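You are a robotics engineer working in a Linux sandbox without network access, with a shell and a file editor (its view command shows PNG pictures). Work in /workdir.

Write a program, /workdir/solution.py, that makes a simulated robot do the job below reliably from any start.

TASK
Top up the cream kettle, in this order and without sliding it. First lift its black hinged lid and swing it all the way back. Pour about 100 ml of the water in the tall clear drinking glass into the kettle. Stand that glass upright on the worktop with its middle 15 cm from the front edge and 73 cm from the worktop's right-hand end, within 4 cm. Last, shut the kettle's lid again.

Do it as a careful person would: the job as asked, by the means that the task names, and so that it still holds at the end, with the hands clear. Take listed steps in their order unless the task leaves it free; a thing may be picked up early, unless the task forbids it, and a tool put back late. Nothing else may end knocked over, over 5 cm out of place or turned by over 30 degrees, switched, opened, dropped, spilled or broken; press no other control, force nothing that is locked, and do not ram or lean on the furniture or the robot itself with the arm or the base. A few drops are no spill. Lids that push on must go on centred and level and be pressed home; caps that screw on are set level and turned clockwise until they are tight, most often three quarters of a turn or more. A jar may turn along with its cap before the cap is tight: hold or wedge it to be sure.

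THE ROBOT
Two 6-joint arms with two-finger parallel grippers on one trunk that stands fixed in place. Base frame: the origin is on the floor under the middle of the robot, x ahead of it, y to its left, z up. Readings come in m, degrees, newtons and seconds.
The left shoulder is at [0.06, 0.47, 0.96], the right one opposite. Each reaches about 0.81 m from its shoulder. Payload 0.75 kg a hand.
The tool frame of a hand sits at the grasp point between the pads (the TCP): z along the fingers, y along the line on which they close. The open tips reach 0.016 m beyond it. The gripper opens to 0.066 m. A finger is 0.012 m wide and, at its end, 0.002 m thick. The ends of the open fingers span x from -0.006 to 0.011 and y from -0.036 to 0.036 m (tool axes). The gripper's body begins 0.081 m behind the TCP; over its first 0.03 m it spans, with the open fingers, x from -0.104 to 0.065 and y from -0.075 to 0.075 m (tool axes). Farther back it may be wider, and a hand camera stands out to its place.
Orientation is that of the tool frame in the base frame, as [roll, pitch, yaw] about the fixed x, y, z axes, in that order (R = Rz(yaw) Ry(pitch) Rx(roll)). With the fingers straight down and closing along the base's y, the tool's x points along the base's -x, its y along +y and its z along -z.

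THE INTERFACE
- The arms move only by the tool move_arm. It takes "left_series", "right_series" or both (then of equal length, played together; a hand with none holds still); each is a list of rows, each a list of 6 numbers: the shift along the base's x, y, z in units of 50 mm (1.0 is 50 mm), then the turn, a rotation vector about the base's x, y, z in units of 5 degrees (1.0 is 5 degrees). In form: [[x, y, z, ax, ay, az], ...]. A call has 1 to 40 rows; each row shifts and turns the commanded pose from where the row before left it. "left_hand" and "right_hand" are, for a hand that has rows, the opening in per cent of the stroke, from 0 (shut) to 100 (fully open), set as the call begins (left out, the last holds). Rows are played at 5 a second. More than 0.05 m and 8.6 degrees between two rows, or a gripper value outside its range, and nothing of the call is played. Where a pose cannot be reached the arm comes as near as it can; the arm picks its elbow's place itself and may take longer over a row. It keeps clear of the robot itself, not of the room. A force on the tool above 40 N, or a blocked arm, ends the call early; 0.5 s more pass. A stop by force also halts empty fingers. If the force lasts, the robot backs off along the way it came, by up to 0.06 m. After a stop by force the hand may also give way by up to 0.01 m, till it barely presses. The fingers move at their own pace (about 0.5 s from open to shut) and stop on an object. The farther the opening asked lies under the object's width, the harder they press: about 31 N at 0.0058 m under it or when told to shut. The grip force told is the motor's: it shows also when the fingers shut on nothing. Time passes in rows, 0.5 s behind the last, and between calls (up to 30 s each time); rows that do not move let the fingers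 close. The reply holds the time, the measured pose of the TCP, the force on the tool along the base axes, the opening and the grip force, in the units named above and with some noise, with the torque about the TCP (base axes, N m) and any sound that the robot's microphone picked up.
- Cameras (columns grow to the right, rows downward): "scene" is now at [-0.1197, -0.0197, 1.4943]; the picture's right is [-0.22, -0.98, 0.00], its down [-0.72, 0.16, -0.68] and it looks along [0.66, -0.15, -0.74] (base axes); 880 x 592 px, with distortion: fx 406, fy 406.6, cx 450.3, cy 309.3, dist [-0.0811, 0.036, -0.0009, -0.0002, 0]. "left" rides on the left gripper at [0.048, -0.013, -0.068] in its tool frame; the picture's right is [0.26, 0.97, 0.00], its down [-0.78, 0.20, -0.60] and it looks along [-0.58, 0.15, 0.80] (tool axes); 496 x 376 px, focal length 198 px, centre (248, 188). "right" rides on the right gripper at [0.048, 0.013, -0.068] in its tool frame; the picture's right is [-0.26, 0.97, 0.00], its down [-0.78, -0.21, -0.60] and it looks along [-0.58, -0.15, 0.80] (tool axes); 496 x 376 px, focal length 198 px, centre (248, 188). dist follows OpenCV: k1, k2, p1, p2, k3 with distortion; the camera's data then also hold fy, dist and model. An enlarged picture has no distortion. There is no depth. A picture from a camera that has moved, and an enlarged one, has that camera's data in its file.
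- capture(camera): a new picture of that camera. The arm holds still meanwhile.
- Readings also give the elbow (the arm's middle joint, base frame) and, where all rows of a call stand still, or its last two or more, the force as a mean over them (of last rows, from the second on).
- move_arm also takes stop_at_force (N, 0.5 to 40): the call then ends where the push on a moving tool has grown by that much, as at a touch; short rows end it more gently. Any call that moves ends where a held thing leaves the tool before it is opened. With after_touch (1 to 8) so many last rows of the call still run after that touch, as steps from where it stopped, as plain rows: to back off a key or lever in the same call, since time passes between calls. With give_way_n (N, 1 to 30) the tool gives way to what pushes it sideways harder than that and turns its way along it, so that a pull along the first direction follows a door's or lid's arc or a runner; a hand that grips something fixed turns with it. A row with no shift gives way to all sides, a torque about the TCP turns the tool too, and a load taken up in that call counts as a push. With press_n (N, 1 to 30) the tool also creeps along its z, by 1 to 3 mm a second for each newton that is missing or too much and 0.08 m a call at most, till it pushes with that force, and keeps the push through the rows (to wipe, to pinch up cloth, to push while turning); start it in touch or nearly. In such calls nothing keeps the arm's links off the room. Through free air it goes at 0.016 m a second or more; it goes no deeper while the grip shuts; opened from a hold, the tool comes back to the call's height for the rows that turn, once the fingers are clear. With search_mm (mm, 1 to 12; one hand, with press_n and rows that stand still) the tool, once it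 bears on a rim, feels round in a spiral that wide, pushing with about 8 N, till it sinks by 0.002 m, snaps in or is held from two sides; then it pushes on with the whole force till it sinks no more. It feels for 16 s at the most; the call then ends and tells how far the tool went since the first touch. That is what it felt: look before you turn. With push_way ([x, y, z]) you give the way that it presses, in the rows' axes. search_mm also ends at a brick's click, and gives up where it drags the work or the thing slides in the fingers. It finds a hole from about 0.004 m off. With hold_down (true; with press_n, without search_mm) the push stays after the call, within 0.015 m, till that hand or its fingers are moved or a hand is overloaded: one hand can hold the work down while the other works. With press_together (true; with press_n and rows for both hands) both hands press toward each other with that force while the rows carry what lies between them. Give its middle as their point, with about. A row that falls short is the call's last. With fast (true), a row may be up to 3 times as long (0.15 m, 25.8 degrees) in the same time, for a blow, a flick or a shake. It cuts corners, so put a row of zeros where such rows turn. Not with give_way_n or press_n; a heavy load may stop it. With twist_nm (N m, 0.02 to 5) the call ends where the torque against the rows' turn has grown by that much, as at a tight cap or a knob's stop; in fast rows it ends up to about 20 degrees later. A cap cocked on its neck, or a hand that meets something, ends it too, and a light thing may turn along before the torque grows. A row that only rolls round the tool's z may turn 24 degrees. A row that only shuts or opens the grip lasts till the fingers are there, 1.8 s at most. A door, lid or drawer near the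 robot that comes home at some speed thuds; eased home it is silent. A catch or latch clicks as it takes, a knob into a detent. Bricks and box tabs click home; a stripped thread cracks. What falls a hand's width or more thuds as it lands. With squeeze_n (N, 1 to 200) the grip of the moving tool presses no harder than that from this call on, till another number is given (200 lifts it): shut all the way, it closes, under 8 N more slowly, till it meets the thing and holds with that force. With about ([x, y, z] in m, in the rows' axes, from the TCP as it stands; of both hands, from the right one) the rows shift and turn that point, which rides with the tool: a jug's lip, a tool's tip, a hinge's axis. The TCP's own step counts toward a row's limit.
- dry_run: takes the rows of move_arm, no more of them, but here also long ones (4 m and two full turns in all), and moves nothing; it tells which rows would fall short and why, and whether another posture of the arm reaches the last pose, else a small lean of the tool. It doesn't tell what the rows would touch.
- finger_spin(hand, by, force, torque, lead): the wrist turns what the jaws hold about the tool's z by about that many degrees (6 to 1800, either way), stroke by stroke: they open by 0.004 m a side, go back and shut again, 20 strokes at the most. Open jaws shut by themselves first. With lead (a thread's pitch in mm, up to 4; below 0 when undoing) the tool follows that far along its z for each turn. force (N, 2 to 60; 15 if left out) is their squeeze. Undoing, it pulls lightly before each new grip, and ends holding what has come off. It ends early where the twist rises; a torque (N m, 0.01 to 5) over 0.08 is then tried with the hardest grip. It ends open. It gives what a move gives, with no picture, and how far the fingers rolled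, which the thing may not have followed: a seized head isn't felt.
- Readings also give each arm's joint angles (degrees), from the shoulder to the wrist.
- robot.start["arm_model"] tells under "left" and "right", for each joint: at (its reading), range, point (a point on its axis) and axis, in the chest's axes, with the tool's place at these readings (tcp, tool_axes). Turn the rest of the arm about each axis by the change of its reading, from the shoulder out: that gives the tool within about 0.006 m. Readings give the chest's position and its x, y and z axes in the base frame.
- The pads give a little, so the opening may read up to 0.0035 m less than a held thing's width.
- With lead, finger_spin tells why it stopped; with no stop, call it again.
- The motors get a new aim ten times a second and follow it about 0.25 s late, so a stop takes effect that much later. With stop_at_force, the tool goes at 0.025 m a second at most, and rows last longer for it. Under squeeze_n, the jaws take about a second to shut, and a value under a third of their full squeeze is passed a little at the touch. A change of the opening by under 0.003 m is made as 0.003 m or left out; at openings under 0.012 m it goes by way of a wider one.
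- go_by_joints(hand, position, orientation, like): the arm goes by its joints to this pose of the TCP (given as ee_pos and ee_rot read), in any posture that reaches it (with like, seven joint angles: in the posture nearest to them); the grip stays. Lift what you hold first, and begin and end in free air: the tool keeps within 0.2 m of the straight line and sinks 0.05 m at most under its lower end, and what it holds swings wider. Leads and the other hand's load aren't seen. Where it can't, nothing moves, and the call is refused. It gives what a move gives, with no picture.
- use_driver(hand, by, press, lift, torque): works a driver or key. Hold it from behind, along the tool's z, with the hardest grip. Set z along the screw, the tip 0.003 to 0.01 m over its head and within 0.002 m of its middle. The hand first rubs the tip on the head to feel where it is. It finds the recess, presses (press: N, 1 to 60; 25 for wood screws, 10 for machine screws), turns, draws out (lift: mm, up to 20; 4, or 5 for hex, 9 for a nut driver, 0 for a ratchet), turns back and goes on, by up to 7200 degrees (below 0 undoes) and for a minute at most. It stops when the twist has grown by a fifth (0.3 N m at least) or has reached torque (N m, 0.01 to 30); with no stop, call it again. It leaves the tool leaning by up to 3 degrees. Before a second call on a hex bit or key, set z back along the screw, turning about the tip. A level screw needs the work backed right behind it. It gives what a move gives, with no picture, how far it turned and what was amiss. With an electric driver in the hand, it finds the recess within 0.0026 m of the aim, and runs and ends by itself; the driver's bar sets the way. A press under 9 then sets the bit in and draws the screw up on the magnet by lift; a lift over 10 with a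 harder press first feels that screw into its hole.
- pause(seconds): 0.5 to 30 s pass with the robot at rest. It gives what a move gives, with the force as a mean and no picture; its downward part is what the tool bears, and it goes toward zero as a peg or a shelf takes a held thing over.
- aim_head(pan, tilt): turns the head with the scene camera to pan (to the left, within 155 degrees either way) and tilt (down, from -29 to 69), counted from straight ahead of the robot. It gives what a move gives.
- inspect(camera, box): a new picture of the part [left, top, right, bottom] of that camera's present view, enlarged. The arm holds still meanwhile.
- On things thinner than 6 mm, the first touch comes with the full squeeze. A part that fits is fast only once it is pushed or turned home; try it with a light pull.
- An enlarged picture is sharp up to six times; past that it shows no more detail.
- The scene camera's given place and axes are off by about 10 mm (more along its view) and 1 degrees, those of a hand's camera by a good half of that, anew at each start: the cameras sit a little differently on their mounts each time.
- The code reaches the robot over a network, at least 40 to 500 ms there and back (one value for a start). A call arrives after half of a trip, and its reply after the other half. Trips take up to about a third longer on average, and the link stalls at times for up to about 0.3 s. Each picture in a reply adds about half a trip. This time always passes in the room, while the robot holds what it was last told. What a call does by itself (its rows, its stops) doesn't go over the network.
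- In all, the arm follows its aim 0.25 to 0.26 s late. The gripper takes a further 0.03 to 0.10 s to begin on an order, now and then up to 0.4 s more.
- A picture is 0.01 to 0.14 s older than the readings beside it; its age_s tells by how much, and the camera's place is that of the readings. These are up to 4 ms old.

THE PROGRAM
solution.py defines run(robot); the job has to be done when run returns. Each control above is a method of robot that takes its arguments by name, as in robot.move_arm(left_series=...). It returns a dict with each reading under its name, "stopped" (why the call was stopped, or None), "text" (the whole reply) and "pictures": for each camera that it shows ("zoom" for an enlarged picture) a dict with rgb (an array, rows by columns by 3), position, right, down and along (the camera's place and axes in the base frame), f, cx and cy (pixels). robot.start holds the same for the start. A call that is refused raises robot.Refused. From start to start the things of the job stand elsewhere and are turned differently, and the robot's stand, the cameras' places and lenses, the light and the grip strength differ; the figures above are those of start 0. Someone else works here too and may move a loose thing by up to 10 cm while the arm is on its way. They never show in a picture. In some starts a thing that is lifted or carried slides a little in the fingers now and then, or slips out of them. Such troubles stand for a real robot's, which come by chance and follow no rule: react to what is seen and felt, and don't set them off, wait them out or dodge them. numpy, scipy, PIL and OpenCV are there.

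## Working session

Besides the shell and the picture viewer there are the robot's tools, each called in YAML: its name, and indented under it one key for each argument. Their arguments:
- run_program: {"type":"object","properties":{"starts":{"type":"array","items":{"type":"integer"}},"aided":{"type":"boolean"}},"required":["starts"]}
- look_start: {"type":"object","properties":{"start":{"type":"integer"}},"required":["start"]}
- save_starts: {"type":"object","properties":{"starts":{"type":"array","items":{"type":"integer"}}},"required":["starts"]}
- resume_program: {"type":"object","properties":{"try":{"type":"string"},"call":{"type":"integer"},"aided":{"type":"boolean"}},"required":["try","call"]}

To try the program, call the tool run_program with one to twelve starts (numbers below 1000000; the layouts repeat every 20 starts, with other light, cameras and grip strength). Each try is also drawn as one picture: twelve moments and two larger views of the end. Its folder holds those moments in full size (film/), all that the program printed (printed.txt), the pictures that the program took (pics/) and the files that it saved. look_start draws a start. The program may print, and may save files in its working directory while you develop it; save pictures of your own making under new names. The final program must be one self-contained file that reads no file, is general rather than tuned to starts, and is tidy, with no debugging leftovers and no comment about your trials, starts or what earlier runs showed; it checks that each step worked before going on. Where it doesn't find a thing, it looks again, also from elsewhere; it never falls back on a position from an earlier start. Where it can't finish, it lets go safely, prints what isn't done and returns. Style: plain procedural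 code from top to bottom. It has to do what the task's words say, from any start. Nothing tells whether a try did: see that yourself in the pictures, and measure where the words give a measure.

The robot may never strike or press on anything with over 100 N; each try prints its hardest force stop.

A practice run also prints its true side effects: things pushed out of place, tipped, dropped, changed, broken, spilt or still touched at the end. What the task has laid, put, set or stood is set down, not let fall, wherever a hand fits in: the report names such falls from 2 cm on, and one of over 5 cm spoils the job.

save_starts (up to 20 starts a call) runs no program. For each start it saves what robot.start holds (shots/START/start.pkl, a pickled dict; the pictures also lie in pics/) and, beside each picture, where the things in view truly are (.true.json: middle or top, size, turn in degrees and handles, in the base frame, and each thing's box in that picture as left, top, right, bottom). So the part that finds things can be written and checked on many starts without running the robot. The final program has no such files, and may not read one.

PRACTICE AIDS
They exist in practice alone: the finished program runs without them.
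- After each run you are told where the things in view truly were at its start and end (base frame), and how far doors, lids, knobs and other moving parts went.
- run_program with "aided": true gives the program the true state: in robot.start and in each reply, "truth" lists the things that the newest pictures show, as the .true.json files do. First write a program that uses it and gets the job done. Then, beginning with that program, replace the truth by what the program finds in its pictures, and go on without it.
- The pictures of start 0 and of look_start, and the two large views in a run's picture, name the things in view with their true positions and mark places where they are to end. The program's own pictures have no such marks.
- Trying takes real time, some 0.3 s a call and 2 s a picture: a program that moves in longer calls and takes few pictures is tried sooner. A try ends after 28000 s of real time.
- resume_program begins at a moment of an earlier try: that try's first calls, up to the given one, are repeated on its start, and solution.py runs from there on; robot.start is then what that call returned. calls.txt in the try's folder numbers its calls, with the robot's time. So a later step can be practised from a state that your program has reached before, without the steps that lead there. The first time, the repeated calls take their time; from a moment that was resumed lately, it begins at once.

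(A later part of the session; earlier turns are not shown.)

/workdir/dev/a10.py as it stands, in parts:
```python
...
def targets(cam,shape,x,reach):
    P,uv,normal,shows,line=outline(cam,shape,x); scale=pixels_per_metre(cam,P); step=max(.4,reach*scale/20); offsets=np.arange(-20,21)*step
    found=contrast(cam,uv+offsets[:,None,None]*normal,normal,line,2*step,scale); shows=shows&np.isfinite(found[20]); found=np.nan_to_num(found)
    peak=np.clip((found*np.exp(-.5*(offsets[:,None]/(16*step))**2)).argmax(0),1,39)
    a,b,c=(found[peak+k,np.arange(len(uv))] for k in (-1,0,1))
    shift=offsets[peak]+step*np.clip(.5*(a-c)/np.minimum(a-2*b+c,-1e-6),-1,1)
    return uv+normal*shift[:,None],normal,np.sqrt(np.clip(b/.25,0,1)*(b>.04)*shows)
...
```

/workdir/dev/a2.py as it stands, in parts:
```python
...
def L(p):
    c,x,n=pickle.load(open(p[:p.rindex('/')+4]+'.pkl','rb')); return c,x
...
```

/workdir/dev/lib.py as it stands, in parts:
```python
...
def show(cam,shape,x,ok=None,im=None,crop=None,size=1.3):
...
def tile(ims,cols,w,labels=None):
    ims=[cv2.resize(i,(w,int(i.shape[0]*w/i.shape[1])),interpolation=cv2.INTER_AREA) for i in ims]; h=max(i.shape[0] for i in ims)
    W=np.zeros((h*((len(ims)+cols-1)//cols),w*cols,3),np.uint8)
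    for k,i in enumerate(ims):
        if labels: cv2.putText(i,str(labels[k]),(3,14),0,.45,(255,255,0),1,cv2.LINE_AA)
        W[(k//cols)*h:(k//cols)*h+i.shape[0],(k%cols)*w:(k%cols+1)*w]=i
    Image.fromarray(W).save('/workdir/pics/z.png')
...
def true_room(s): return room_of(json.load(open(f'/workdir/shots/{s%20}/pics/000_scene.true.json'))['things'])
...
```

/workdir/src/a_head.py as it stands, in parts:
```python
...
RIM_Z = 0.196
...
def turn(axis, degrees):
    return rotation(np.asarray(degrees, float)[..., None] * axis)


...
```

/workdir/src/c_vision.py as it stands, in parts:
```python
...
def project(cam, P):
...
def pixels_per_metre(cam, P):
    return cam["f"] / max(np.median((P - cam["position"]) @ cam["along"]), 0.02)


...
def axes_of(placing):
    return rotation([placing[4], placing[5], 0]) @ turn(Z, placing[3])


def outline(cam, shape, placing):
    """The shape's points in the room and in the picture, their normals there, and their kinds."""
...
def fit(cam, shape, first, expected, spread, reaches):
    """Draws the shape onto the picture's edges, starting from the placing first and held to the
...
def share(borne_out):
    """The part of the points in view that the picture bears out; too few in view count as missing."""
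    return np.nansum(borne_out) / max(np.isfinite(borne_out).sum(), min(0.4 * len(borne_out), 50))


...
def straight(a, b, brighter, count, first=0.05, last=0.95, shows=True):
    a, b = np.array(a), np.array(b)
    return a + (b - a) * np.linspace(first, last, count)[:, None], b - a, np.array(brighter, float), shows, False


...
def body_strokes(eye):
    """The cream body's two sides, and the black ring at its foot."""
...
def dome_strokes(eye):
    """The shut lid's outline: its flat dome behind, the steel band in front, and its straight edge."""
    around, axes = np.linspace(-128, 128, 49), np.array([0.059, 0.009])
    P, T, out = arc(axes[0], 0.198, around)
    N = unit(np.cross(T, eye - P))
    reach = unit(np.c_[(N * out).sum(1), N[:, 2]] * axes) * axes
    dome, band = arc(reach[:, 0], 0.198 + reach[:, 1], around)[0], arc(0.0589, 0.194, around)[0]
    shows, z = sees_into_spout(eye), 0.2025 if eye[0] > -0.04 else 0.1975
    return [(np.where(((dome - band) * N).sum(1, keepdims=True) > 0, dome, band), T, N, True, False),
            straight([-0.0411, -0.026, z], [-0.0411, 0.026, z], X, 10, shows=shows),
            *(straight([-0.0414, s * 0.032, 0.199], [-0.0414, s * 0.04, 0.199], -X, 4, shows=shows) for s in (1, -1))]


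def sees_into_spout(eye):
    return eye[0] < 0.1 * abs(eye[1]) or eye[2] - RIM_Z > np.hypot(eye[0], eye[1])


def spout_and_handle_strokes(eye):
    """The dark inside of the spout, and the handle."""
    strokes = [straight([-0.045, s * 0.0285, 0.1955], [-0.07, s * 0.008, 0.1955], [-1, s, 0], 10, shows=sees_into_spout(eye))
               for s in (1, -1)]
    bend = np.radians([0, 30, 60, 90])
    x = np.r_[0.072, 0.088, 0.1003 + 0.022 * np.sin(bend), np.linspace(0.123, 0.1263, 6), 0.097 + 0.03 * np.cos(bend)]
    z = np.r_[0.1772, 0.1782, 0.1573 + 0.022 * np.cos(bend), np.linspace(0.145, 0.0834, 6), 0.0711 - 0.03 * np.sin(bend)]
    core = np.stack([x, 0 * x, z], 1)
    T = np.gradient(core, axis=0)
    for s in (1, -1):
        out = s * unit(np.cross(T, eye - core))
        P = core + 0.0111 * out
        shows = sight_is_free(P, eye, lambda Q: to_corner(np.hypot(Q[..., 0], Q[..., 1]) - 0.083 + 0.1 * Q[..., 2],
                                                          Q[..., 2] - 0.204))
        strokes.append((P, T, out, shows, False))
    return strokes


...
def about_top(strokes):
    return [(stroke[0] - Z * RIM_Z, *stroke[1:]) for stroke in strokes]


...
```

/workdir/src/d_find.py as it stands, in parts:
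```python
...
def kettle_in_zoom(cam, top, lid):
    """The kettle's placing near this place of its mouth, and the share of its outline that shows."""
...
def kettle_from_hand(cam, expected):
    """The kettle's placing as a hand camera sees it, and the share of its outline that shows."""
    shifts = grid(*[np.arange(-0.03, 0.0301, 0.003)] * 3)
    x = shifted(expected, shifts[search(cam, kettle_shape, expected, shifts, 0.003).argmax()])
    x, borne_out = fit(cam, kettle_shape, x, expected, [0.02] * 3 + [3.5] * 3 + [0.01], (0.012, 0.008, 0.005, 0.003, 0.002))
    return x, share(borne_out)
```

```bash
cd /workdir && cat dev/lib.py dev/a2.py dev/a12.py dev/x_lid.py dev/sheet.py; ls runs; ls runs/014_start22
```

```text
import sys,json,time,glob,os,pickle
from PIL import Image
for _f in sorted(glob.glob('/workdir/src/[a-e]_*.py')): exec(compile(open(_f).read(),_f,'exec'))
np.set_printoptions(suppress=True,precision=4,linewidth=200)
def load(path):
    path=path.replace('.png','').replace('.json','')
    p=json.load(open(path+'.json'))
    for k in ('position','right','down','along','dist'):
        if k in p: p[k]=np.array(p[k],float)
    p['rgb']=np.array(Image.open(path+'.png').convert('RGB'))
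    return p
def show(cam,shape,x,ok=None,im=None,crop=None,size=1.3):
    if im is None: im=np.clip(255*(cam['rgb']/255)**0.7,0,255).astype(np.uint8)
    P,uv,n,shows,line=outline(cam,shape,x)
    for k,a in enumerate(uv):
        if not shows[k] or not np.all(np.abs(a)<5000): continue
        c=(255,255,0) if ok is None else (0,0,255) if np.isnan(ok[k]) else (0,255,0) if ok[k] else (255,0,0)
        cv2.circle(im,tuple(np.round(a*16).astype(int)),int(size*16),c,-1,cv2.LINE_AA,4)
    if crop:
        c=(uv.min(0)+uv.max(0))/2; h=(uv.max(0)-uv.min(0)).max()*crop/2
        im=cv2.warpAffine(im,np.array([[200/h,0,200-c[0]*200/h],[0,200/h,200-c[1]*200/h]]),(400,400))
    return im
def tile(ims,cols,w,labels=None):
    ims=[cv2.resize(i,(w,int(i.shape[0]*w/i.shape[1])),interpolation=cv2.INTER_AREA) for i in ims]; h=max(i.shape[0] for i in ims)
    W=np.zeros((h*((len(ims)+cols-1)//cols),w*cols,3),np.uint8)
    for k,i in enumerate(ims):
        if labels: cv2.putText(i,str(labels[k]),(3,14),0,.45,(255,255,0),1,cv2.LINE_AA)
        W[(k//cols)*h:(k//cols)*h+i.shape[0],(k%cols)*w:(k%cols+1)*w]=i
    Image.fromarray(W).save('/workdir/pics/z.png')
def room_of(T):
    g=lambda n:[t for t in T if t['name']==n][0]
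    top=g('deep worktop')['top']
    return dict(kettle=np.r_[g('kettle lid')['centre'][:2],.91]-.004*turn(Z,g('kettle')['yaw'])[:,0],yaw=g('kettle')['yaw'],glass=np.r_[g('tall glass')['centre'][:2],.91],edge=top[0]-.38,end=top[1]-.7,lid=0)
def true_room(s): return room_of(json.load(open(f'/workdir/shots/{s%20}/pics/000_scene.true.json'))['things'])
def dbg(*a,pic=None): print('   ',*[round(float(v),2) if isinstance(v,(float,np.floating)) else v for v in a])
from lib import *
def L(p):
    c,x,n=pickle.load(open(p[:p.rindex('/')+4]+'.pkl','rb')); return c,x
def withrgb(run,d):
    c,x=L(f'../runs/{run}/{d}')
    if 'rgb' not in c:
        im=np.array(Image.open(glob.glob(f'../runs/{run}/{d}*.jpg')[0]).convert('L')).astype(float)
        best=None
        for z in glob.glob(f'../runs/{run}/pics/*_zoom.png'):
            r=np.array(Image.open(z).convert('RGB'))
            if r.shape[:2]!=im.shape: continue
            e=np.abs(255*(r.mean(2)/255)**.75-im).mean()
            if not best or e<best[0]: best=(e,r)
        c['rgb']=best[1]
    return c,x
if __name__=='__main__':
    ims=[]
    shape=lambda eye,lid: about_top(lid_strokes(eye+Z*RIM_Z,lid))
    for run,d,a in (('013_start1','d05',82),('013_start2','d05',73),('010_start0','d05',82)):
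        c,x=withrgb(run,d); x=np.r_[x[:6],a]
        ims.append(show(c,shape,x,crop=1.5,size=.7))
    tile(ims,3,520)
from a10 import *
import re
ims=[];lab=[]
def logline(run,d): return [l for l in open(f'../runs/{run}/log.txt') if f'] {d} ' in l][0]
for c,x,n in D:
    run,d=n.split('/'); d=d[:3]
    k=[f for f in sorted(glob.glob(f'../runs/{run}/d*_kettle.jpg')) if f.split('/')[-1][:3]<d][-1]
    e=L(k)[1]; e=np.r_[e[:2],1.106,e[3],0,0,0]
    y,sh=kettle_from_hand(c,e); print(n,f'{sh:.2f}',((y-e)[:3]*1000).round(1),(y-e)[3:6].round(1))
    _,ok=fit(c,kettle_shape,y,y,[.02]*3+[3.5]*3+[.01],(.002,))
    im=show(c,kettle_shape,y,ok,size=.7); im=show(c,knob,y,None,im=im,size=.5); u=project(c,y[:3]-Z*.03); h=140
    ims.append(cv2.warpAffine(im,np.array([[220/h,0,220-u[0]*220/h],[0,220/h,220-u[1]*220/h]]),(440,440),flags=cv2.INTER_CUBIC)); lab.append(n)
tile([ims[i] for i in (1,3,5,11,13,17,21,23)],4,440,[lab[i] for i in (1,3,5,11,13,17,21,23)])
for f in sorted(glob.glob('../runs/014_start*/d01_kettle.jpg')):
    c,x=L(f); y,sh=kettle_in_zoom(c,np.r_[x[:2],1.106],0); T=true_room(int(f.split('start')[1][:2]))
    print(f[12:19],f'{sh:.2f}',((y[:3]-T['kettle']-Z*RIM_Z)*1000).round(1),round(y[3]-T['yaw'],1),'old',((x[:3]-T['kettle']-Z*RIM_Z)*1000).round(1),round(x[3]-T['yaw'],1))

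def kpose(bot, room):
    z = head_zoom(bot, room['kettle'] + Z * .146, .18)
    return kettle_in_zoom(z, room['kettle'] + Z * RIM_Z, room['lid'])[0]
def swing2(bot, room, goal, V):
    plans = [plan for plan in (plan_lid(room, hand) for hand in HANDS) if plan]
    _, hand, axes, posture = max(plans, key=lambda plan: plan[0])
    lid = room["lid"]
    knob, R = (part[0] for part in knob_path(room, axes, [lid]))
    rise = R[:, 0] if lid else Z
    expected = np.r_[room["kettle"] + Z * RIM_Z, room["yaw"], 0, 0, lid]
    travel(bot, room, hand, (knob - R[:, 2] * 0.06 + rise * 0.035, R), posture)
    for back, up in ((0.04, 0.025), (0, 0)):
        cam = hand_picture(bot, hand)
        seen, shown = kettle_from_hand(cam, expected)
        off, turned = offset_of(bot, hand, seen, expected)
        dbg('knob look', hand, shown, off, turn_between(np.eye(3), turned), pic=(cam, kettle_shape, seen))
        settle(bot, hand, knob + off - R[:, 2] * back + rise * up, turned @ R, 0.003 if back else 0.0012)
    set_grip(bot, hand, 0, V['sq'])
    dbg('knob grip', width(bot, hand), pic=(call(bot, "capture", camera=hand)["pictures"][hand], None, None))
    here, held = pose(bot, hand)
    T = held @ R.T if V.get('turned') else np.eye(3)
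    try:
        cuts = np.linspace(lid, goal, V['n'] + 1)
        for a, b in zip(cuts, cuts[1:]):
            p, Q = knob_path(room, axes, np.linspace(a, b, 22 // V['n'] + 1)[1:])
            p = here + (p - knob) @ T.T; Q = T @ Q @ R.T @ T.T @ held
            follow(bot, hand, p, Q, 0.012, 4.0, **V.get('kw', {}))
            dbg('   seg', b, 'err tool mm', (pose(bot, hand)[0] - p[-1]) @ Q[-1] * 1000, turn_between(Q[-1], pose(bot, hand)[1]), width(bot, hand), bot['now'][hand + '_ft_force'])
    except Trouble as t:
        dbg(t)
    dbg('swung', width(bot, hand), bot['heard'], pic=(call(bot, "capture", camera=hand)["pictures"][hand], None, None)); bot['heard'] = []
    set_grip(bot, hand, 100)
    room["lid"] = LID_OPEN if goal > 45 else 0.0
    here, R = pose(bot, hand)
    follow(bot, hand, here - R[:, 2] * 0.06 + R[:, 0] * 0.025, R)
    dbg('released', bot['heard']); bot['heard'] = []
    fold(bot, room, hand)
def run(robot):
    bot = {"robot": robot, "now": robot.start, "heard": [], "head": np.zeros(6), "grip": None,
           "mount": {hand: (*nominal_mount(hand), 0.0) for hand in HANDS},
           "fingers": {hand: [robot.start["pictures"][hand]] for hand in HANDS}}
    room = survey(bot); find_kettle(bot, room); find_glass(bot, room)
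    try:
        for V in VARIANTS:
            for goal in (V['open'], V['shut']):
                k0, y0 = room['kettle'], room['yaw']
                swing2(bot, room, goal, V); find_kettle(bot, room)
                dbg('RESULT', V, goal, 'lid', room['lid'], 'moved', (room['kettle'] - k0)[:2] * 1000, room['yaw'] - y0)
    except Trouble as t:
        dbg('TROUBLE', t)
VARIANTS = [dict(sq=5, n=1, open=80, shut=4, turned=1), dict(sq=2.5, n=1, open=80, shut=4, turned=1), dict(sq=5, n=5, open=80, shut=4, turned=1),
            dict(sq=2.5, n=5, open=80, shut=4, turned=1)]
import sys,glob
from PIL import Image, ImageDraw
# usage: sheet.py cols width files...
cols=int(sys.argv[1]); w=int(sys.argv[2]); fs=sys.argv[3:]
ims=[Image.open(f).convert('RGB') for f in fs]
ims=[im.resize((w,int(im.height*w/im.width)),Image.LANCZOS) for im in ims]
h=max(im.height for im in ims)
W=Image.new('RGB',(cols*w,h*((len(ims)+cols-1)//cols)))
for i,im in enumerate(ims):
    ImageDraw.Draw(im).text((3,3),'/'.join(fs[i].split('/')[-3::2]),fill=(255,255,0))
    W.paste(im,((i%cols)*w,(i//cols)*h))
W.save('/workdir/pics/z.png')
002_start1
003_start1
004_start2
005_start0
005_start1
005_start3
005_start6
006_start1
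007_start10
007_start2
008_start0
008_start11
008_start13
008_start15
008_start17
008_start3
008_start6
008_start7
009_start0
010_start0
010_start1
011_start0
011_start1
012_start0
012_start1
012_start2
013_start1
013_start2
014_start20
014_start22
014_start23
014_start26
014_start28
014_start32
014_start33
014_start36
015_start0
calls.txt
d01.pkl
d01_kettle.jpg
d02.pkl
d02_glass.jpg
d03.pkl
d03_knob_look.jpg
d04.pkl
d04_knob_look.jpg
d05.pkl
d05_TROUBLE.jpg
d06.pkl
d06_recover.jpg
d07.pkl
d07_kettle.jpg
d08.pkl
d08_glass.jpg
d09.pkl
d09_knob_look.jpg
d10.pkl
d10_knob_look.jpg
d11.pkl
d11_TROUBLE.jpg
d12.pkl
d12_recover.jpg
d13.pkl
d13_kettle.jpg
d14.pkl
d14_glass.jpg
d15.pkl
d15_knob_look.jpg
d16.pkl
d16_knob_look.jpg
d17.pkl
d17_TROUBLE.jpg
d18.pkl
d18_recover.jpg
d19.pkl
d19_kettle.jpg
d20.pkl
d20_glass.jpg
d21.pkl
d21_knob_look.jpg
d22.pkl
d22_knob_look.jpg
d23.pkl
d23_TROUBLE.jpg
film
film.png
log.txt
moves.txt
pics
printed.txt
solution.py
```

```bash
cd /workdir/dev && cat a10.py | head -40 && time python3 a12.py
```

```text
from a2 import *
from scipy.sparse import lil_matrix
def mkshape(v):
    rn,zn,a,b,zc,rf,zf=v
    def shape(eye,lid):
        eye=eye+Z*RIM_Z
        st=body_strokes(eye)[:2]+spout_and_handle_strokes(eye,0)
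        toward,away=bearing(eye),np.hypot(eye[0],eye[1])
        lean=(0.0819-0.112*eye[2])/away
        st.append((*arc(rf,zf,toward+np.linspace(-60,60,21))[:2],Z,lean<.4,False))
        P,T,out=arc(a,zc,np.linspace(-128,128,49)); N=unit(np.cross(T,eye-P))
        n=np.stack([(N*out).sum(1),N[:,2]],1); s=n*[a*a,b*b]/np.linalg.norm(n*[a,b],axis=1,keepdims=True)
        dome=out*s[:,:1]+Z*(zc+s[:,1:]); band=arc(rn,zn,np.linspace(-128,128,49))[0]
        st.append((np.where(((dome-band)*N).sum(1,keepdims=True)>0,dome,band),T,N,True,False))
        return about_top(st)
    return shape
def targets(cam,shape,x,reach):
    P,uv,normal,shows,line=outline(cam,shape,x); scale=pixels_per_metre(cam,P); step=max(.4,reach*scale/20); offsets=np.arange(-20,21)*step
    found=contrast(cam,uv+offsets[:,None,None]*normal,normal,line,2*step,scale); shows=shows&np.isfinite(found[20]); found=np.nan_to_num(found)
    peak=np.clip((found*np.exp(-.5*(offsets[:,None]/(16*step))**2)).argmax(0),1,39)
    a,b,c=(found[peak+k,np.arange(len(uv))] for k in (-1,0,1))
    shift=offsets[peak]+step*np.clip(.5*(a-c)/np.minimum(a-2*b+c,-1e-6),-1,1)
    return uv+normal*shift[:,None],normal,np.sqrt(np.clip(b/.25,0,1)*(b>.04)*shows)
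def knob(eye,_):
    eye=eye+Z*RIM_Z; P,T,out=arc(.012,0,np.arange(0,360,15)); P=P+[-.012,0,.2215]; N=unit(np.cross(T,eye-P))
    return about_top([(P-out*.0045+N*.0045,T,N,True,False)])
D=[]
for f in sorted(glob.glob('../runs/01[34]_start*/d*_knob_look.jpg')):
    c,x=L(f)
    if 'rgb' in c and x[6]<20 and int(f.split('/d')[-1][:2])<11: D.append([c,x,f[8:24]])
if __name__=='__main__':
    v=np.array([.0604,.193,.060,.009,.1985,.079,.016]); v0=v.copy(); sv=np.array([.001,.003,.001,.002,.001,.002,.004]); sp=np.array([.02]*3+[3.5]*3)
    X0=np.array([d[1][:6] for d in D]); Xs=X0.copy()
    for reach in (.008,.005,.003,.002,.002):
        T=[targets(d[0],mkshape(v),np.r_[x,0],reach) for d,x in zip(D,Xs)]
        for it in range(3):
            H=np.eye(7); g=(v-v0)/sv; keep=[]
            for d,x,x0,(t,n,w) in zip(D,Xs,X0,T):
                f=lambda v,x:((outline(d[0],mkshape(v),np.r_[x,0])[1]-t)*n).sum(1)
                r=f(v,x); sl=max(.6,reach*400); W=(w/(2*sl*(1+(r/sl)**2)))**2
013_start1/d03_k 0.72 [-2.6  7.5  5.1] [ 0.3  1.8 -1.3]
013_start1/d04_k 0.69 [-3.   7.4  4.6] [-0.2  1.8 -1.3]
013_start2/d03_k 0.79 [ 2.8 -2.3 11.2] [-2.3  0.7  1.5]
013_start2/d04_k 0.68 [ 2.  -2.  11.8] [-2.8  0.4  1.8]
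014_start20/d03_ 0.83 [-11.   -6.9   8.2] [-3.4  1.8 -2.5]
014_start20/d04_ 0.75 [-11.5  -7.2   8.7] [-2.4  1.9 -2.6]
014_start22/d03_ 0.78 [-7.6 -5.6 11. ] [-1.5  0.3  2. ]
014_start22/d04_ 0.76 [-6.7 -5.6 11. ] [-1.4  0.4  2. ]
014_start22/d09_ 0.80 [-8.1 -5.6 11.2] [-1.5  0.3  2. ]
014_start22/d10_ 0.74 [-7.2 -5.7 11.5] [-1.2  0.4  1.9]
014_start23/d03_ 0.72 [-12.5   0.1  -3.6] [ 1.9 -1.5  2.8]
014_start23/d04_ 0.70 [-11.6   0.7  -3.5] [ 2.2 -1.4  2.5]
014_start26/d03_ 0.85 [-11.3  -2.9 -10.6] [-2.3  3.2 -3.5]
014_start26/d04_ 0.73 [-11.6  -3.9  -7.8] [-1.4  3.1 -3.7]
014_start26/d09_ 0.85 [-11.7  -2.8 -10.7] [-2.   3.1 -3.6]
014_start26/d10_ 0.72 [-11.7  -3.9  -8.2] [-1.4  3.1 -3.7]
014_start28/d03_ 0.85 [-4.1  2.2  0.2] [-1.9  0.1  0.5]
014_start28/d04_ 0.82 [-2.9  2.9  0.5] [-1.8 -0.   0.5]
014_start32/d03_ 0.79 [-1.4  1.5 -1.2] [-2.2 -0.7  1.4]
014_start32/d04_ 0.78 [-0.9  2.   0.1] [-2.6 -0.9  1.4]
014_start33/d03_ 0.54 [ 8.2 -3.6 17.6] [ 0.3 -3.6 -2.9]
014_start33/d04_ 0.66 [10.  -0.9 15.5] [ 3.  -4.  -3.1]
014_start33/d08_ 0.69 [ 8.4 -3.3 17. ] [ 0.3 -4.1 -3.7]
014_start36/d03_ 0.80 [ -9.6 -10.    9.5] [-0.6 -1.  -1.7]
014_start36/d04_ 0.83 [-11.2 -10.7   8.9] [-0.9 -0.9 -2. ]
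start20 0.78 [ 1.4 -1.8 -1.2] 0.3 old [ 1.7 -1.4 -1.4] 0.2
start22 0.85 [ 3.  -1.8 -1.4] 4.6 old [ 3.1 -1.8 -2.2] 3.0
start23 0.77 [ 2.9 -1.2 -1.8] 0.1 old [ 3.8 -1.3 -3.4] 0.1
start26 0.80 [ 4.7 -2.4 -2.7] -4.9 old [ 4.5 -2.2 -3.6] -1.3
start28 0.79 [ 3.1 -1.4 -1.5] -4.2 old [ 3.5 -1.2 -2.3] 0.1
start32 0.72 [ 3.2  0.  -1.6] 0.6 old [ 2.9  0.2 -1.8] 0.6
start33 0.72 [ 0.9  0.8 -0.7] 0.0 old [ 1.7  0.8 -2.4] 0.1
start36 0.76 [ 1.  -0.5 -0.3] -0.1 old [ 1.7 -0.7 -1.7] 0.1
real	0m11.345s
user	0m11.103s
sys	0m0.601s
```

```bash
cd /workdir/dev && cat > a13.py <<'E'
from a2 import *
ims=[];lab=[]
for s in (22,26,28):
    f=f'../runs/014_start{s}/d01_kettle.jpg'
    c,x=L(f); y,sh=kettle_in_zoom(c,np.r_[x[:2],1.106],0); T=true_room(s)
    for yaw in (y[3],T['yaw']):
        yy=y.copy(); yy[3]=yaw
        _,ok=fit(c,kettle_shape,yy,yy,[1e-5]*3+[1e-3]*4,(.002,))
        im=show(c,kettle_shape,yy,ok,size=.8); u=project(c,y[:3]); h=220
        ims.append(cv2.warpAffine(im,np.array([[260/h,0,260-u[0]*260/h],[0,260/h,260-u[1]*260/h]]),(520,520),flags=cv2.INTER_CUBIC)); lab.append(f'{s} {yaw:.1f} {share(ok):.2f}')
    print(s,(c['position']-T['kettle'])@turn(Z,T['yaw']))
tile([ims[i] for i in (0,2,4,1,3,5)],3,520,[lab[i] for i in (0,2,4,1,3,5)])
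E
python3 a13.py
```

```text
22 [-0.4726 -0.2427  0.6043]
26 [-0.5382  0.2629  0.6139]
28 [-0.4674  0.2644  0.6037]
```

View /workdir/pics/z.png

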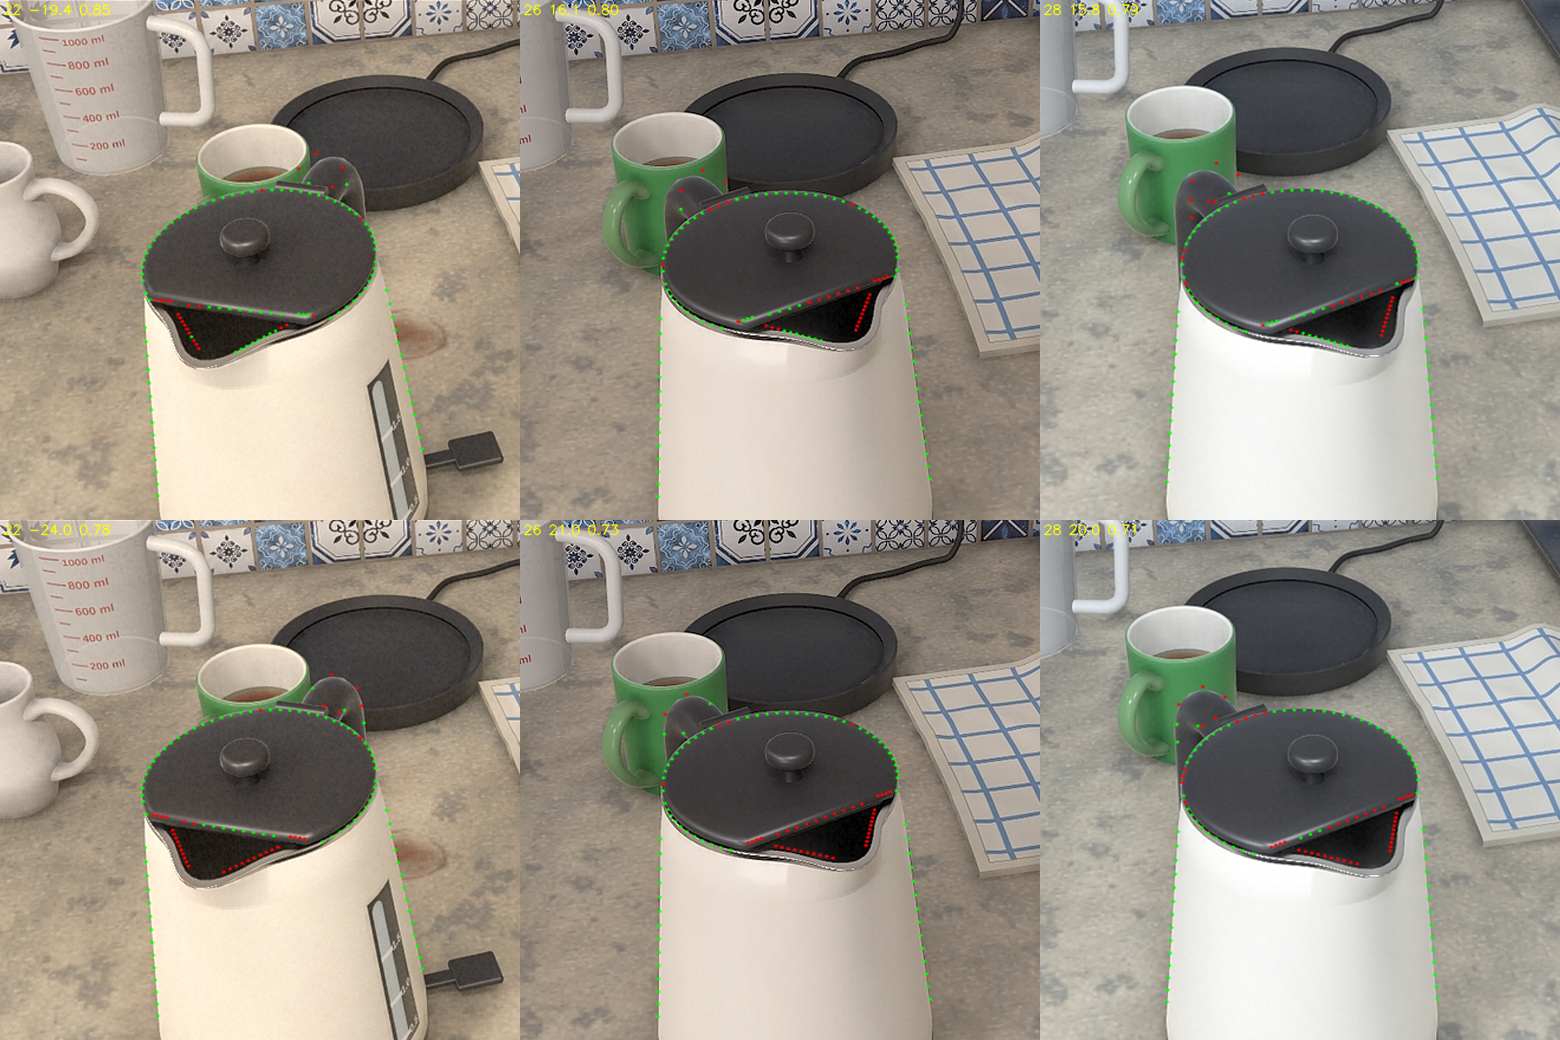

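```bash
cd /workdir/dev && cat > a14.py <<'E'
from a10 import *
H_=[]
for f in sorted(glob.glob('../runs/01[345]_start*/d01_kettle.jpg')):
    c,x=L(f)
    if 'rgb' not in c: continue
    T=true_room(int(f.split('start')[1].split('/')[0])); y,sh=kettle_in_zoom(c,np.r_[x[:2],1.106],0); y[3]=T['yaw']; H_.append([c,y,f[8:20],True])
for c,x,n in D:
    run,d=n.split('/'); d=d[:3]
    k=[f for f in sorted(glob.glob(f'../runs/{run}/d*_kettle.jpg')) if f.split('/')[-1][:3]<d][-1]
    e=L(k)[1]; e=np.r_[e[:2],1.106,e[3],0,0,0]
    H_.append([c,kettle_from_hand(c,e)[0],n,False])
def mk(v):
    ya,yb,zs,xf,zf,zb,xg,zg=v
    def shape(eye,lid):
        eye=eye+Z*RIM_Z; shows=sees_into_spout(eye)
        z=zb if eye[0]>-.04 else zf
        st=body_strokes(eye)+spout_and_handle_strokes(eye)[2:]+dome_strokes(eye)[:1]
        st+=[straight([-.05,s*ya,zs],[-.068,s*yb,zs],[-1,s,0],10,shows=shows) for s in (1,-1)]
        st+=[straight([xf,-.024,z],[xf,.024,z],X,10,shows=shows)]
        st+=[straight([xg,s*.032,zg],[xg,s*.04,zg],-X,4,shows=shows) for s in (1,-1)]
        return about_top(st)
    return shape
v=np.array([.026,.012,.1955,-.0411,.195,.2025,-.0414,.199]); v0=v.copy(); sv=np.array([.002]*8)
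for reach in (.005,.004,.003,.002,.002):
    T=[targets(d[0],mk(v),d[1],reach) for d in H_]
    for it in range(3):
        H=np.eye(8); g=(v-v0)/sv; keep=[]
        for d,(t,n,w) in zip(H_,T):
            x=d[1]; sp=np.array([.01]*3+([.05,.3,.3] if d[3] else [3]*3))
            f=lambda v,x:((outline(d[0],mk(v),x)[1]-t)*n).sum(1)
            r=f(v,x); sl=max(.6,reach*pixels_per_metre(d[0],x[None,:3])/4); W=(w/(2*sl*(1+(r/sl)**2)))**2
            A=np.stack([(f(v+.01*e,x)-r)*100 for e in np.diag(sv)],1); B=np.stack([(f(v,x+.01*np.r_[e,0])-r)*100 for e in np.diag(sp)],1)
            Bi=np.linalg.inv(B.T@(B*W[:,None])+np.eye(6)); AB=A.T@(B*W[:,None])
            H+=A.T@(A*W[:,None])-AB@Bi@AB.T; g+=A.T@(W*r)-AB@Bi@(B.T@(W*r)); keep.append((Bi,AB,B.T@(W*r),sp))
        dv=-np.linalg.solve(H,g); v=v+dv*sv
        for d,(Bi,AB,b,sp) in zip(H_,keep): d[1]=d[1]-np.r_[sp*(Bi@(b+AB.T@dv)),0]
    print(reach,v*1000)
ims=[];lab=[]
for c,y,n,head in H_:
    _,ok=fit(c,mk(v),y,y,[1e-5]*3+[1e-3]*4,(.002,)); print(n,head,((c['position']-y[:3])@axes_of(y)).round(2),'%.2f'%share(ok),[np.nansum(ok[a:b]) for a,b in ((-38,-28),(-28,-18),(-18,-8),(-8,999))])
E
python3 a14.py
```

```text
0.005 [ 25.698   12.2386 194.2716 -42.2576 195.3501 202.1128 -42.0416 200.2814]
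0.004 [ 25.8508  12.4244 194.0337 -42.6407 195.3432 201.5217 -42.1351 200.2423]
0.003 [ 25.9351  12.5176 193.9504 -42.8479 195.3956 201.135  -42.2589 199.9544]
0.002 [ 25.9736  12.5573 193.9493 -42.9421 195.4763 200.9405 -42.4237 199.5655]
0.002 [ 25.9733  12.5574 193.9588 -42.9808 195.5384 200.8866 -42.4682 199.4789]
013_start1/d True [-0.21 -0.51  0.4 ] 0.85 [np.float64(10.0), np.float64(10.0), np.float64(10.0), np.float64(4.0)]
013_start2/d True [-0.47 -0.25  0.41] 0.92 [np.float64(10.0), np.float64(10.0), np.float64(9.0), np.float64(0.0)]
014_start20/ True [-0.15  0.54  0.42] 0.86 [np.float64(10.0), np.float64(10.0), np.float64(10.0), np.float64(3.0)]
014_start22/ True [-0.48 -0.24  0.41] 0.88 [np.float64(10.0), np.float64(10.0), np.float64(5.0), np.float64(0.0)]
014_start23/ True [ 0.61 -0.2   0.41] 0.75 [np.float64(0.0), np.float64(0.0), np.float64(0.0), np.float64(0.0)]
014_start26/ True [-0.55  0.27  0.42] 0.89 [np.float64(10.0), np.float64(10.0), np.float64(8.0), np.float64(0.0)]
014_start28/ True [-0.47  0.27  0.41] 0.87 [np.float64(10.0), np.float64(10.0), np.float64(10.0), np.float64(0.0)]
014_start32/ True [-0.05  0.63  0.41] 0.85 [np.float64(10.0), np.float64(10.0), np.float64(10.0), np.float64(4.0)]
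014_start33/ True [ 0.55 -0.18  0.41] 0.72 [np.float64(0.0), np.float64(0.0), np.float64(0.0), np.float64(0.0)]
014_start36/ True [ 0.53 -0.41  0.41] 0.76 [np.float64(0.0), np.float64(0.0), np.float64(0.0), np.float64(0.0)]
015_start0/d True [-0.14  0.53  0.4 ] 0.87 [np.float64(10.0), np.float64(10.0), np.float64(10.0), np.float64(4.0)]
013_start1/d03_k False [-0.04 -0.1   0.13] 0.79 [np.float64(8.0), np.float64(10.0), np.float64(10.0), np.float64(2.0)]
013_start1/d04_k False [-0.03 -0.08  0.13] 0.79 [np.float64(9.0), np.float64(10.0), np.float64(10.0), np.float64(7.0)]
013_start2/d03_k False [ 0.03 -0.08  0.13] 0.89 [np.float64(10.0), np.float64(10.0), np.float64(10.0), np.float64(5.0)]
013_start2/d04_k False [ 0.03 -0.07  0.14] 0.80 [np.float64(10.0), np.float64(10.0), np.float64(10.0), np.float64(5.0)]
014_start20/d03_ False [0.03 0.11 0.13] 0.93 [np.float64(10.0), np.float64(10.0), np.float64(9.0), np.float64(6.0)]
014_start20/d04_ False [0.01 0.1  0.12] 0.88 [np.float64(10.0), np.float64(10.0), np.float64(9.0), np.float64(5.0)]
014_start22/d03_ False [ 0.04 -0.09  0.15] 0.86 [np.float64(10.0), np.float64(10.0), np.float64(10.0), np.float64(5.0)]
014_start22/d04_ False [ 0.03 -0.07  0.14] 0.83 [np.float64(9.0), np.float64(10.0), np.float64(10.0), np.float64(5.0)]
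014_start22/d09_ False [ 0.04 -0.09  0.15] 0.84 [np.float64(8.0), np.float64(10.0), np.float64(10.0), np.float64(5.0)]
014_start22/d10_ False [ 0.03 -0.07  0.14] 0.82 [np.float64(10.0), np.float64(10.0), np.float64(10.0), np.float64(6.0)]
014_start23/d03_ False [0.01 0.1  0.17] 0.83 [np.float64(10.0), np.float64(10.0), np.float64(8.0), np.float64(5.0)]
014_start23/d04_ False [0.01 0.08 0.14] 0.78 [np.float64(0.0), np.float64(10.0), np.float64(9.0), np.float64(5.0)]
014_start26/d03_ False [0.04 0.13 0.14] 0.94 [np.float64(10.0), np.float64(10.0), np.float64(9.0), np.float64(6.0)]
014_start26/d04_ False [0.02 0.1  0.12] 0.90 [np.float64(10.0), np.float64(10.0), np.float64(9.0), np.float64(6.0)]
014_start26/d09_ False [0.04 0.13 0.14] 0.93 [np.float64(10.0), np.float64(10.0), np.float64(9.0), np.float64(6.0)]
014_start26/d10_ False [0.02 0.1  0.12] 0.90 [np.float64(10.0), np.float64(10.0), np.float64(9.0), np.float64(6.0)]
014_start28/d03_ False [0.03 0.12 0.13] 0.90 [np.float64(10.0), np.float64(10.0), np.float64(9.0), np.float64(6.0)]
014_start28/d04_ False [0.02 0.09 0.12] 0.88 [np.float64(10.0), np.float64(10.0), np.float64(9.0), np.float64(6.0)]
014_start32/d03_ False [0.04 0.11 0.14] 0.83 [np.float64(10.0), np.float64(7.0), np.float64(3.0), np.float64(6.0)]
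014_start32/d04_ False [0.04 0.09 0.12] 0.83 [np.float64(10.0), np.float64(7.0), np.float64(2.0), np.float64(7.0)]
014_start33/d03_ False [-0.07 -0.07  0.15] 0.76 [np.float64(0.0), np.float64(7.0), np.float64(2.0), np.float64(6.0)]
014_start33/d04_ False [-0.07 -0.06  0.14] 0.73 [np.float64(0.0), np.float64(10.0), np.float64(4.0), np.float64(8.0)]
014_start33/d08_ False [-0.07 -0.08  0.14] 0.79 [np.float64(0.0), np.float64(8.0), np.float64(4.0), np.float64(4.0)]
014_start36/d03_ False [ 0.01 -0.09  0.15] 0.87 [np.float64(9.0), np.float64(9.0), np.float64(10.0), np.float64(6.0)]
014_start36/d04_ False [ 0.01 -0.08  0.14] 0.82 [np.float64(10.0), np.float64(0.0), np.float64(10.0), np.float64(5.0)]
```

```bash
cd /workdir && python3 - <<'E'
s=open('src/c_vision.py').read()
s=s.replace('''    shows, z = sees_into_spout(eye), 0.2025 if eye[0] > -0.04 else 0.1975
    return [(np.where(((dome - band) * N).sum(1, keepdims=True) > 0, dome, band), T, N, True, False),
            straight([-0.0411, -0.026, z], [-0.0411, 0.026, z], X, 10, shows=shows),
            *(straight([-0.0414, s * 0.032, 0.199], [-0.0414, s * 0.04, 0.199], -X, 4, shows=shows) for s in (1, -1))]
''','''    shows, z = sees_into_spout(eye), 0.201 if eye[0] > -0.04 else 0.1955
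    return [(np.where(((dome - band) * N).sum(1, keepdims=True) > 0, dome, band), T, N, True, False),
            straight([-0.043, -0.024, z], [-0.043, 0.024, z], X, 10, shows=shows),
            *(straight([-0.0425, s * 0.032, 0.1995], [-0.0425, s * 0.04, 0.1995], -X, 4, shows=shows and eye[0] > -0.1)
              for s in (1, -1))]
''')
s=s.replace('''straight([-0.045, s * 0.0285, 0.1955], [-0.07, s * 0.008, 0.1955], [-1, s, 0], 10''','''straight([-0.05, s * 0.026, 0.194], [-0.068, s * 0.0126, 0.194], [-1, s, 0], 10''')
open('src/c_vision.py','w').write(s)
E
cd dev && python3 a12.py
```

```text
013_start1/d03_k 0.79 [-1.5  5.6  4.5] [-0.3  2.4 -1. ]
013_start1/d04_k 0.78 [-1.8  5.7  4.1] [-0.6  2.3 -1. ]
013_start2/d03_k 0.89 [ 3.1 -2.3 11. ] [-4.5  0.7  1.6]
013_start2/d04_k 0.79 [ 2.2 -2.  11.1] [-4.6  0.8  1.5]
014_start20/d03_ 0.93 [-10.7  -6.6   8.1] [-2.3  1.7 -2.3]
014_start20/d04_ 0.88 [-10.8  -6.4   8.6] [-2.4  1.7 -2.4]
014_start22/d03_ 0.86 [-7.2 -5.5 10.7] [-3.   0.4  2.1]
014_start22/d04_ 0.84 [-6.3 -5.6 10.7] [-3.1  0.4  2.1]
014_start22/d09_ 0.84 [-7.7 -5.4 10.6] [-3.1  0.4  2. ]
014_start22/d10_ 0.78 [-7.  -5.7 11.1] [-3.1  0.5  1.9]
014_start23/d03_ 0.83 [-13.5   0.3  -4.3] [ 1.8 -1.5  2.4]
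014_start23/d04_ 0.76 [-11.8   0.6  -3.7] [ 2.2 -1.4  2.4]
014_start26/d03_ 0.94 [-10.5  -3.4 -11.2] [-1.3  3.3 -3.3]
014_start26/d04_ 0.89 [-10.5  -4.   -8. ] [-1.5  3.1 -3.3]
014_start26/d09_ 0.93 [-10.6  -3.4 -11.1] [-1.2  3.3 -3.2]
014_start26/d10_ 0.90 [-10.5  -4.1  -8.5] [-1.5  3.1 -3.2]
014_start28/d03_ 0.90 [-3.   1.6 -0.3] [-0.8  0.2  1. ]
014_start28/d04_ 0.88 [-1.7  2.2 -0.1] [-1.2  0.2  1. ]
014_start32/d03_ 0.82 [-1.2  1.7 -1.3] [-0.  -0.8  1.5]
014_start32/d04_ 0.83 [-0.7  1.9 -0.2] [-0.5 -0.9  1.5]
014_start33/d03_ 0.76 [ 7.5 -3.9 17. ] [ 0.8 -4.  -3.9]
014_start33/d04_ 0.73 [ 8.2 -1.7 15. ] [ 1.4 -3.8 -3.8]
014_start33/d08_ 0.79 [ 8.2 -3.4 16.9] [ 1.4 -4.1 -3.8]
014_start36/d03_ 0.87 [-10.2 -10.8   9. ] [-0.6 -0.6 -2. ]
014_start36/d04_ 0.82 [-11.4 -11.    8.5] [-0.9 -0.7 -2.1]
start20 0.87 [ 3.1 -0.8 -1.6] -0.0 old [ 1.7 -1.4 -1.4] 0.2
start22 0.92 [ 3.4 -1.8 -1.5] -0.2 old [ 3.1 -1.8 -2.2] 3.0
start23 0.77 [ 2.9 -1.2 -1.8] 0.1 old [ 3.8 -1.3 -3.4] 0.1
start26 0.95 [ 4.8 -2.5 -2.6] -0.1 old [ 4.5 -2.2 -3.6] -1.3
start28 0.93 [ 3.3 -1.4 -1.4] 0.4 old [ 3.5 -1.2 -2.3] 0.1
start32 0.86 [ 4.2  0.2 -2. ] 0.7 old [ 2.9  0.2 -1.8] 0.6
start33 0.72 [ 0.9  0.8 -0.7] 0.0 old [ 1.7  0.8 -2.4] 0.1
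start36 0.76 [ 1.  -0.5 -0.3] -0.1 old [ 1.7 -0.7 -1.7] 0.1
```

```bash
cd /workdir && grep -h "glass look\|glass grip\|at glass" runs/014_start*/log.txt | head -90; grep -c "glass look" runs/014_start*/log.txt
```

```text
[30] d08 glass look right 0.792 0.729 [-0.013   0.0049  0.0011] [-1.0563 -0.7177 -0.0001] 0.066
[33] d09 glass look right 0.26 0.729 [-0.0106  0.0073 -0.0026] [ 2.0385 -1.0493  0.0004] 0.066
[36] d10 glass look right 0.156 0.771 [-0.0109  0.0092 -0.003 ] [ 2.0448 -0.985   0.0003] 0.066
[37] at glass [ 0.0003 -0.     -0.0012] [-9.6, -5.6, 1.3]
[38] glass grip 0.06 20.3
[68] d22 glass look left 0.479 0.25 [-0.0089 -0.0058 -0.0127] [2.4217 1.4308 0.0014] 0.103
[79] d27 glass look left 0.167 0.604 [-0.0063  0.0022 -0.0185] [0.0302 0.4244 0.    ] 0.103
[86] d31 glass look left 0.167 0.646 [-0.0115  0.002  -0.0152] [ 0.6581 -1.2444  0.0001] 0.104
[97] d36 glass look left 0.062 0.604 [-0.0081  0.0024 -0.022 ] [-0.6672 -0.0327 -0.    ] 0.103
[30] d08 glass look right 0.729 0.833 [-0.0056  0.0126  0.0019] [ 1.1222  1.7323 -0.0002] 0.08
[32] d09 glass look right 0.545 0.917 [-0.0028  0.0118  0.0042] [ 1.1905  0.6598 -0.0001] 0.08
[34] d10 glass look right 0.636 0.917 [-0.0027  0.0114  0.0043] [1.2996 0.9093 0.0003] 0.08
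[35] at glass [ 0.0011  0.0007 -0.0009] [-13.3, -0.9, 0.8]
[36] glass grip 0.061 29.6
[79] d28 glass look right 0.917 0.583 [ 0.0053 -0.0053  0.0097] [ 0.2189 -2.507  -0.0001] 0.12
[81] d29 glass look right 0.6 0.833 [ 0.0079 -0.0008  0.0108] [ 0.4028 -1.9246 -0.0005] 0.119
[85] d30 glass look right 0.583 0.792 [ 0.0081 -0.0011  0.01  ] [ 0.3836 -1.6276  0.0001] 0.119
[87] at glass [-0.0008  0.0006  0.0001] [-11.2, -4.8, 0.9]
[88] glass grip 0.06 28.9
[106] d36 glass look left 0.583 0.479 [-0.0096 -0.0015 -0.0073] [ 0.5045  2.0259 -0.    ] 0.121
[108] d37 glass look left 0.0 0.583 [-0.0124 -0.0032 -0.0061] [ 0.685   0.9359 -0.0007] 0.121
[111] d38 glass look left 0.0 0.562 [-0.0129 -0.0034 -0.0059] [ 0.8658  0.4727 -0.0005] 0.121
[113] at glass [ 0.0019 -0.0005 -0.    ] [-7.5, 6.3, 1.9]
[114] glass grip 0.061 29.0
[45] d14 glass look right 0.229 0.458 [-0.0142  0.0023  0.0173] [ 0.7274  0.5852 -0.0003] 0.073
[57] d19 glass look right 0.229 0.5 [-0.014   0.0018  0.0172] [1.1118 0.6213 0.0001] 0.073
[69] d24 glass look right 0.292 0.521 [-0.0147  0.0017  0.0166] [ 1.0224 -0.0449 -0.0006] 0.073
[30] d08 glass look right 0.125 0.729 [-0.0024 -0.0086  0.0213] [ 1.1724 -0.0867  0.0004] 0.078
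[42] d13 glass look right 0.083 0.667 [-0.0012 -0.0075  0.0183] [1.837  0.2384 0.0006] 0.079
[54] d18 glass look right 0.104 0.646 [-0.0016 -0.0068  0.0184] [ 1.2563 -0.0145 -0.0001] 0.079
[66] d23 glass look right 0.083 0.771 [-0.0022 -0.0073  0.0189] [ 1.2855 -0.3089 -0.    ] 0.079
[30] d08 glass look right 0.167 0.792 [ 0.0024 -0.002   0.0033] [ 1.2839 -0.0074 -0.0001] 0.072
[42] d13 glass look right 0.208 0.958 [ 0.0038 -0.0074  0.0066] [ 2.8059  1.8305 -0.0001] 0.073
[45] d14 glass look right 0.104 0.729 [ 0.0054 -0.0079  0.0058] [ 1.2881  0.2568 -0.0003] 0.072
[47] d15 glass look right 0.052 0.875 [ 0.0051 -0.0066  0.0053] [ 2.1491  0.8441 -0.0005] 0.073
[48] at glass [-0.0003 -0.0008  0.0003] [-14.3, -0.1, 0.0]
[49] glass grip 0.061 26.8
[79] d27 glass look right 0.125 0.667 [ 0.0012  0.0017 -0.0034] [-0.2418 -0.2842 -0.    ] 0.108
[91] d32 glass look right 0.25 0.729 [ 0.0022  0.0009 -0.0059] [ 0.3393 -0.5426 -0.0001] 0.108
[103] d37 glass look right 0.208 0.688 [ 0.0034 -0.0004 -0.0056] [ 0.6974 -0.2339  0.    ] 0.108
[61] d18 glass look right 0.812 1.0 [ 0.0049 -0.0111 -0.0006] [ 0.5567 -0.1183 -0.0001] 0.072
[64] d19 glass look right 0.0 0.958 [ 0.0061 -0.0108 -0.0003] [ 0.769  -1.3613  0.0001] 0.072
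[65] d20 glass look right 0.0 0.979 [ 0.0062 -0.0106 -0.0005] [ 0.3578 -1.5027 -0.0004] 0.072
[67] at glass [ 0.0009 -0.0005  0.0004] [9.3, 12.1, -3.7]
[68] glass grip 0.06 29.1
[30] d08 glass look right 0.667 0.812 [-0.003   0.0025 -0.0013] [-1.2842 -0.3138 -0.0002] 0.078
[32] d09 glass look right 0.26 0.708 [ 0.0002  0.0039 -0.0098] [-3.5817 -3.5288 -0.0005] 0.077
[35] d10 glass look right 0.0 0.896 [-0.0024  0.0008 -0.0037] [-1.4382 -1.4999 -0.0007] 0.078
[37] at glass [ 0.0001 -0.0001  0.0012] [7.4, 9.7, -3.4]
[38] glass grip 0.06 33.2
[57] d16 glass look left 0.688 0.688 [-0.009  -0.0015 -0.0092] [ 2.0393  0.791  -0.0001] 0.079
[59] d17 glass look left 0.714 0.521 [-0.0095 -0.0027 -0.0081] [ 2.6843  1.7431 -0.0001] 0.078
[60] d18 glass look left 0.455 0.833 [-0.0112 -0.0029 -0.0091] [1.9665 1.5606 0.0002] 0.079
[61] at glass [ 0.0001 -0.      0.0006] [-9.6, 7.9, 1.4]
[62] glass grip 0.059 33.3
runs/014_start20/log.txt:7
runs/014_start22/log.txt:0
runs/014_start23/log.txt:9
runs/014_start26/log.txt:3
runs/014_start28/log.txt:4
runs/014_start32/log.txt:7
runs/014_start33/log.txt:3
runs/014_start36/log.txt:6
```

```bash
cd /workdir/dev && cat > a15.py <<'E'
from a2 import *
G=[]
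for f in sorted(glob.glob('../runs/01[34]_start*/d*_glass_look.jpg')):
    c,x=L(f)
    if 'rgb' not in c: continue
    run,d=f.split('/')[2],f.split('/')[3][:3]
    k=[g for g in sorted(glob.glob(f'../runs/{run}/d*_glass.jpg')) if g.split('/')[-1][:3]<d][-1]
    e=L(k)[1]; e=np.r_[e[:2],1.06,0,0,0,e[6]]
    G.append((c,x,e,run[:3]+run[9:]+' '+d))
if __name__=='__main__':
    sel=[G[i] for i in map(int,sys.argv[1:])]
    print([(i,g[3]) for i,g in enumerate(G)])
    tile([cv2.resize(show(c,glass_shape,x,size=.6),None,fx=1,fy=1) for c,x,e,n in sel],3,620,[g[3] for g in sel])
E
python3 a15.py 0 1 2
```

```text
[(0, '0131 d07'), (1, '0131 d08'), (2, '0131 d09'), (3, '0131 d15'), (4, '0131 d16'), (5, '0131 d17'), (6, '0132 d07'), (7, '0132 d08'), (8, '0132 d09'), (9, '0132 d25'), (10, '0132 d26'), (11, '0132 d27'), (12, '01420 d08'), (13, '01420 d09'), (14, '01420 d10'), (15, '01420 d22'), (16, '01420 d27'), (17, '01420 d31'), (18, '01420 d36'), (19, '01423 d08'), (20, '01423 d09'), (21, '01423 d10'), (22, '01423 d28'), (23, '01423 d29'), (24, '01423 d30'), (25, '01423 d36'), (26, '01423 d37'), (27, '01423 d38'), (28, '01426 d14'), (29, '01426 d19'), (30, '01426 d24'), (31, '01428 d08'), (32, '01428 d13'), (33, '01428 d18'), (34, '01428 d23'), (35, '01432 d08'), (36, '01432 d13'), (37, '01432 d14'), (38, '01432 d15'), (39, '01432 d27'), (40, '01432 d32'), (41, '01432 d37'), (42, '01433 d18'), (43, '01433 d19'), (44, '01433 d20'), (45, '01436 d08'), (46, '01436 d09'), (47, '01436 d10'), (48, '01436 d16'), (49, '01436 d17'), (50, '01436 d18')]
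```

```bash
cd /workdir/dev && python3 a15.py 13 16 26 28 31 35 39 43 46 >/dev/null
```

```text
(no output)
```

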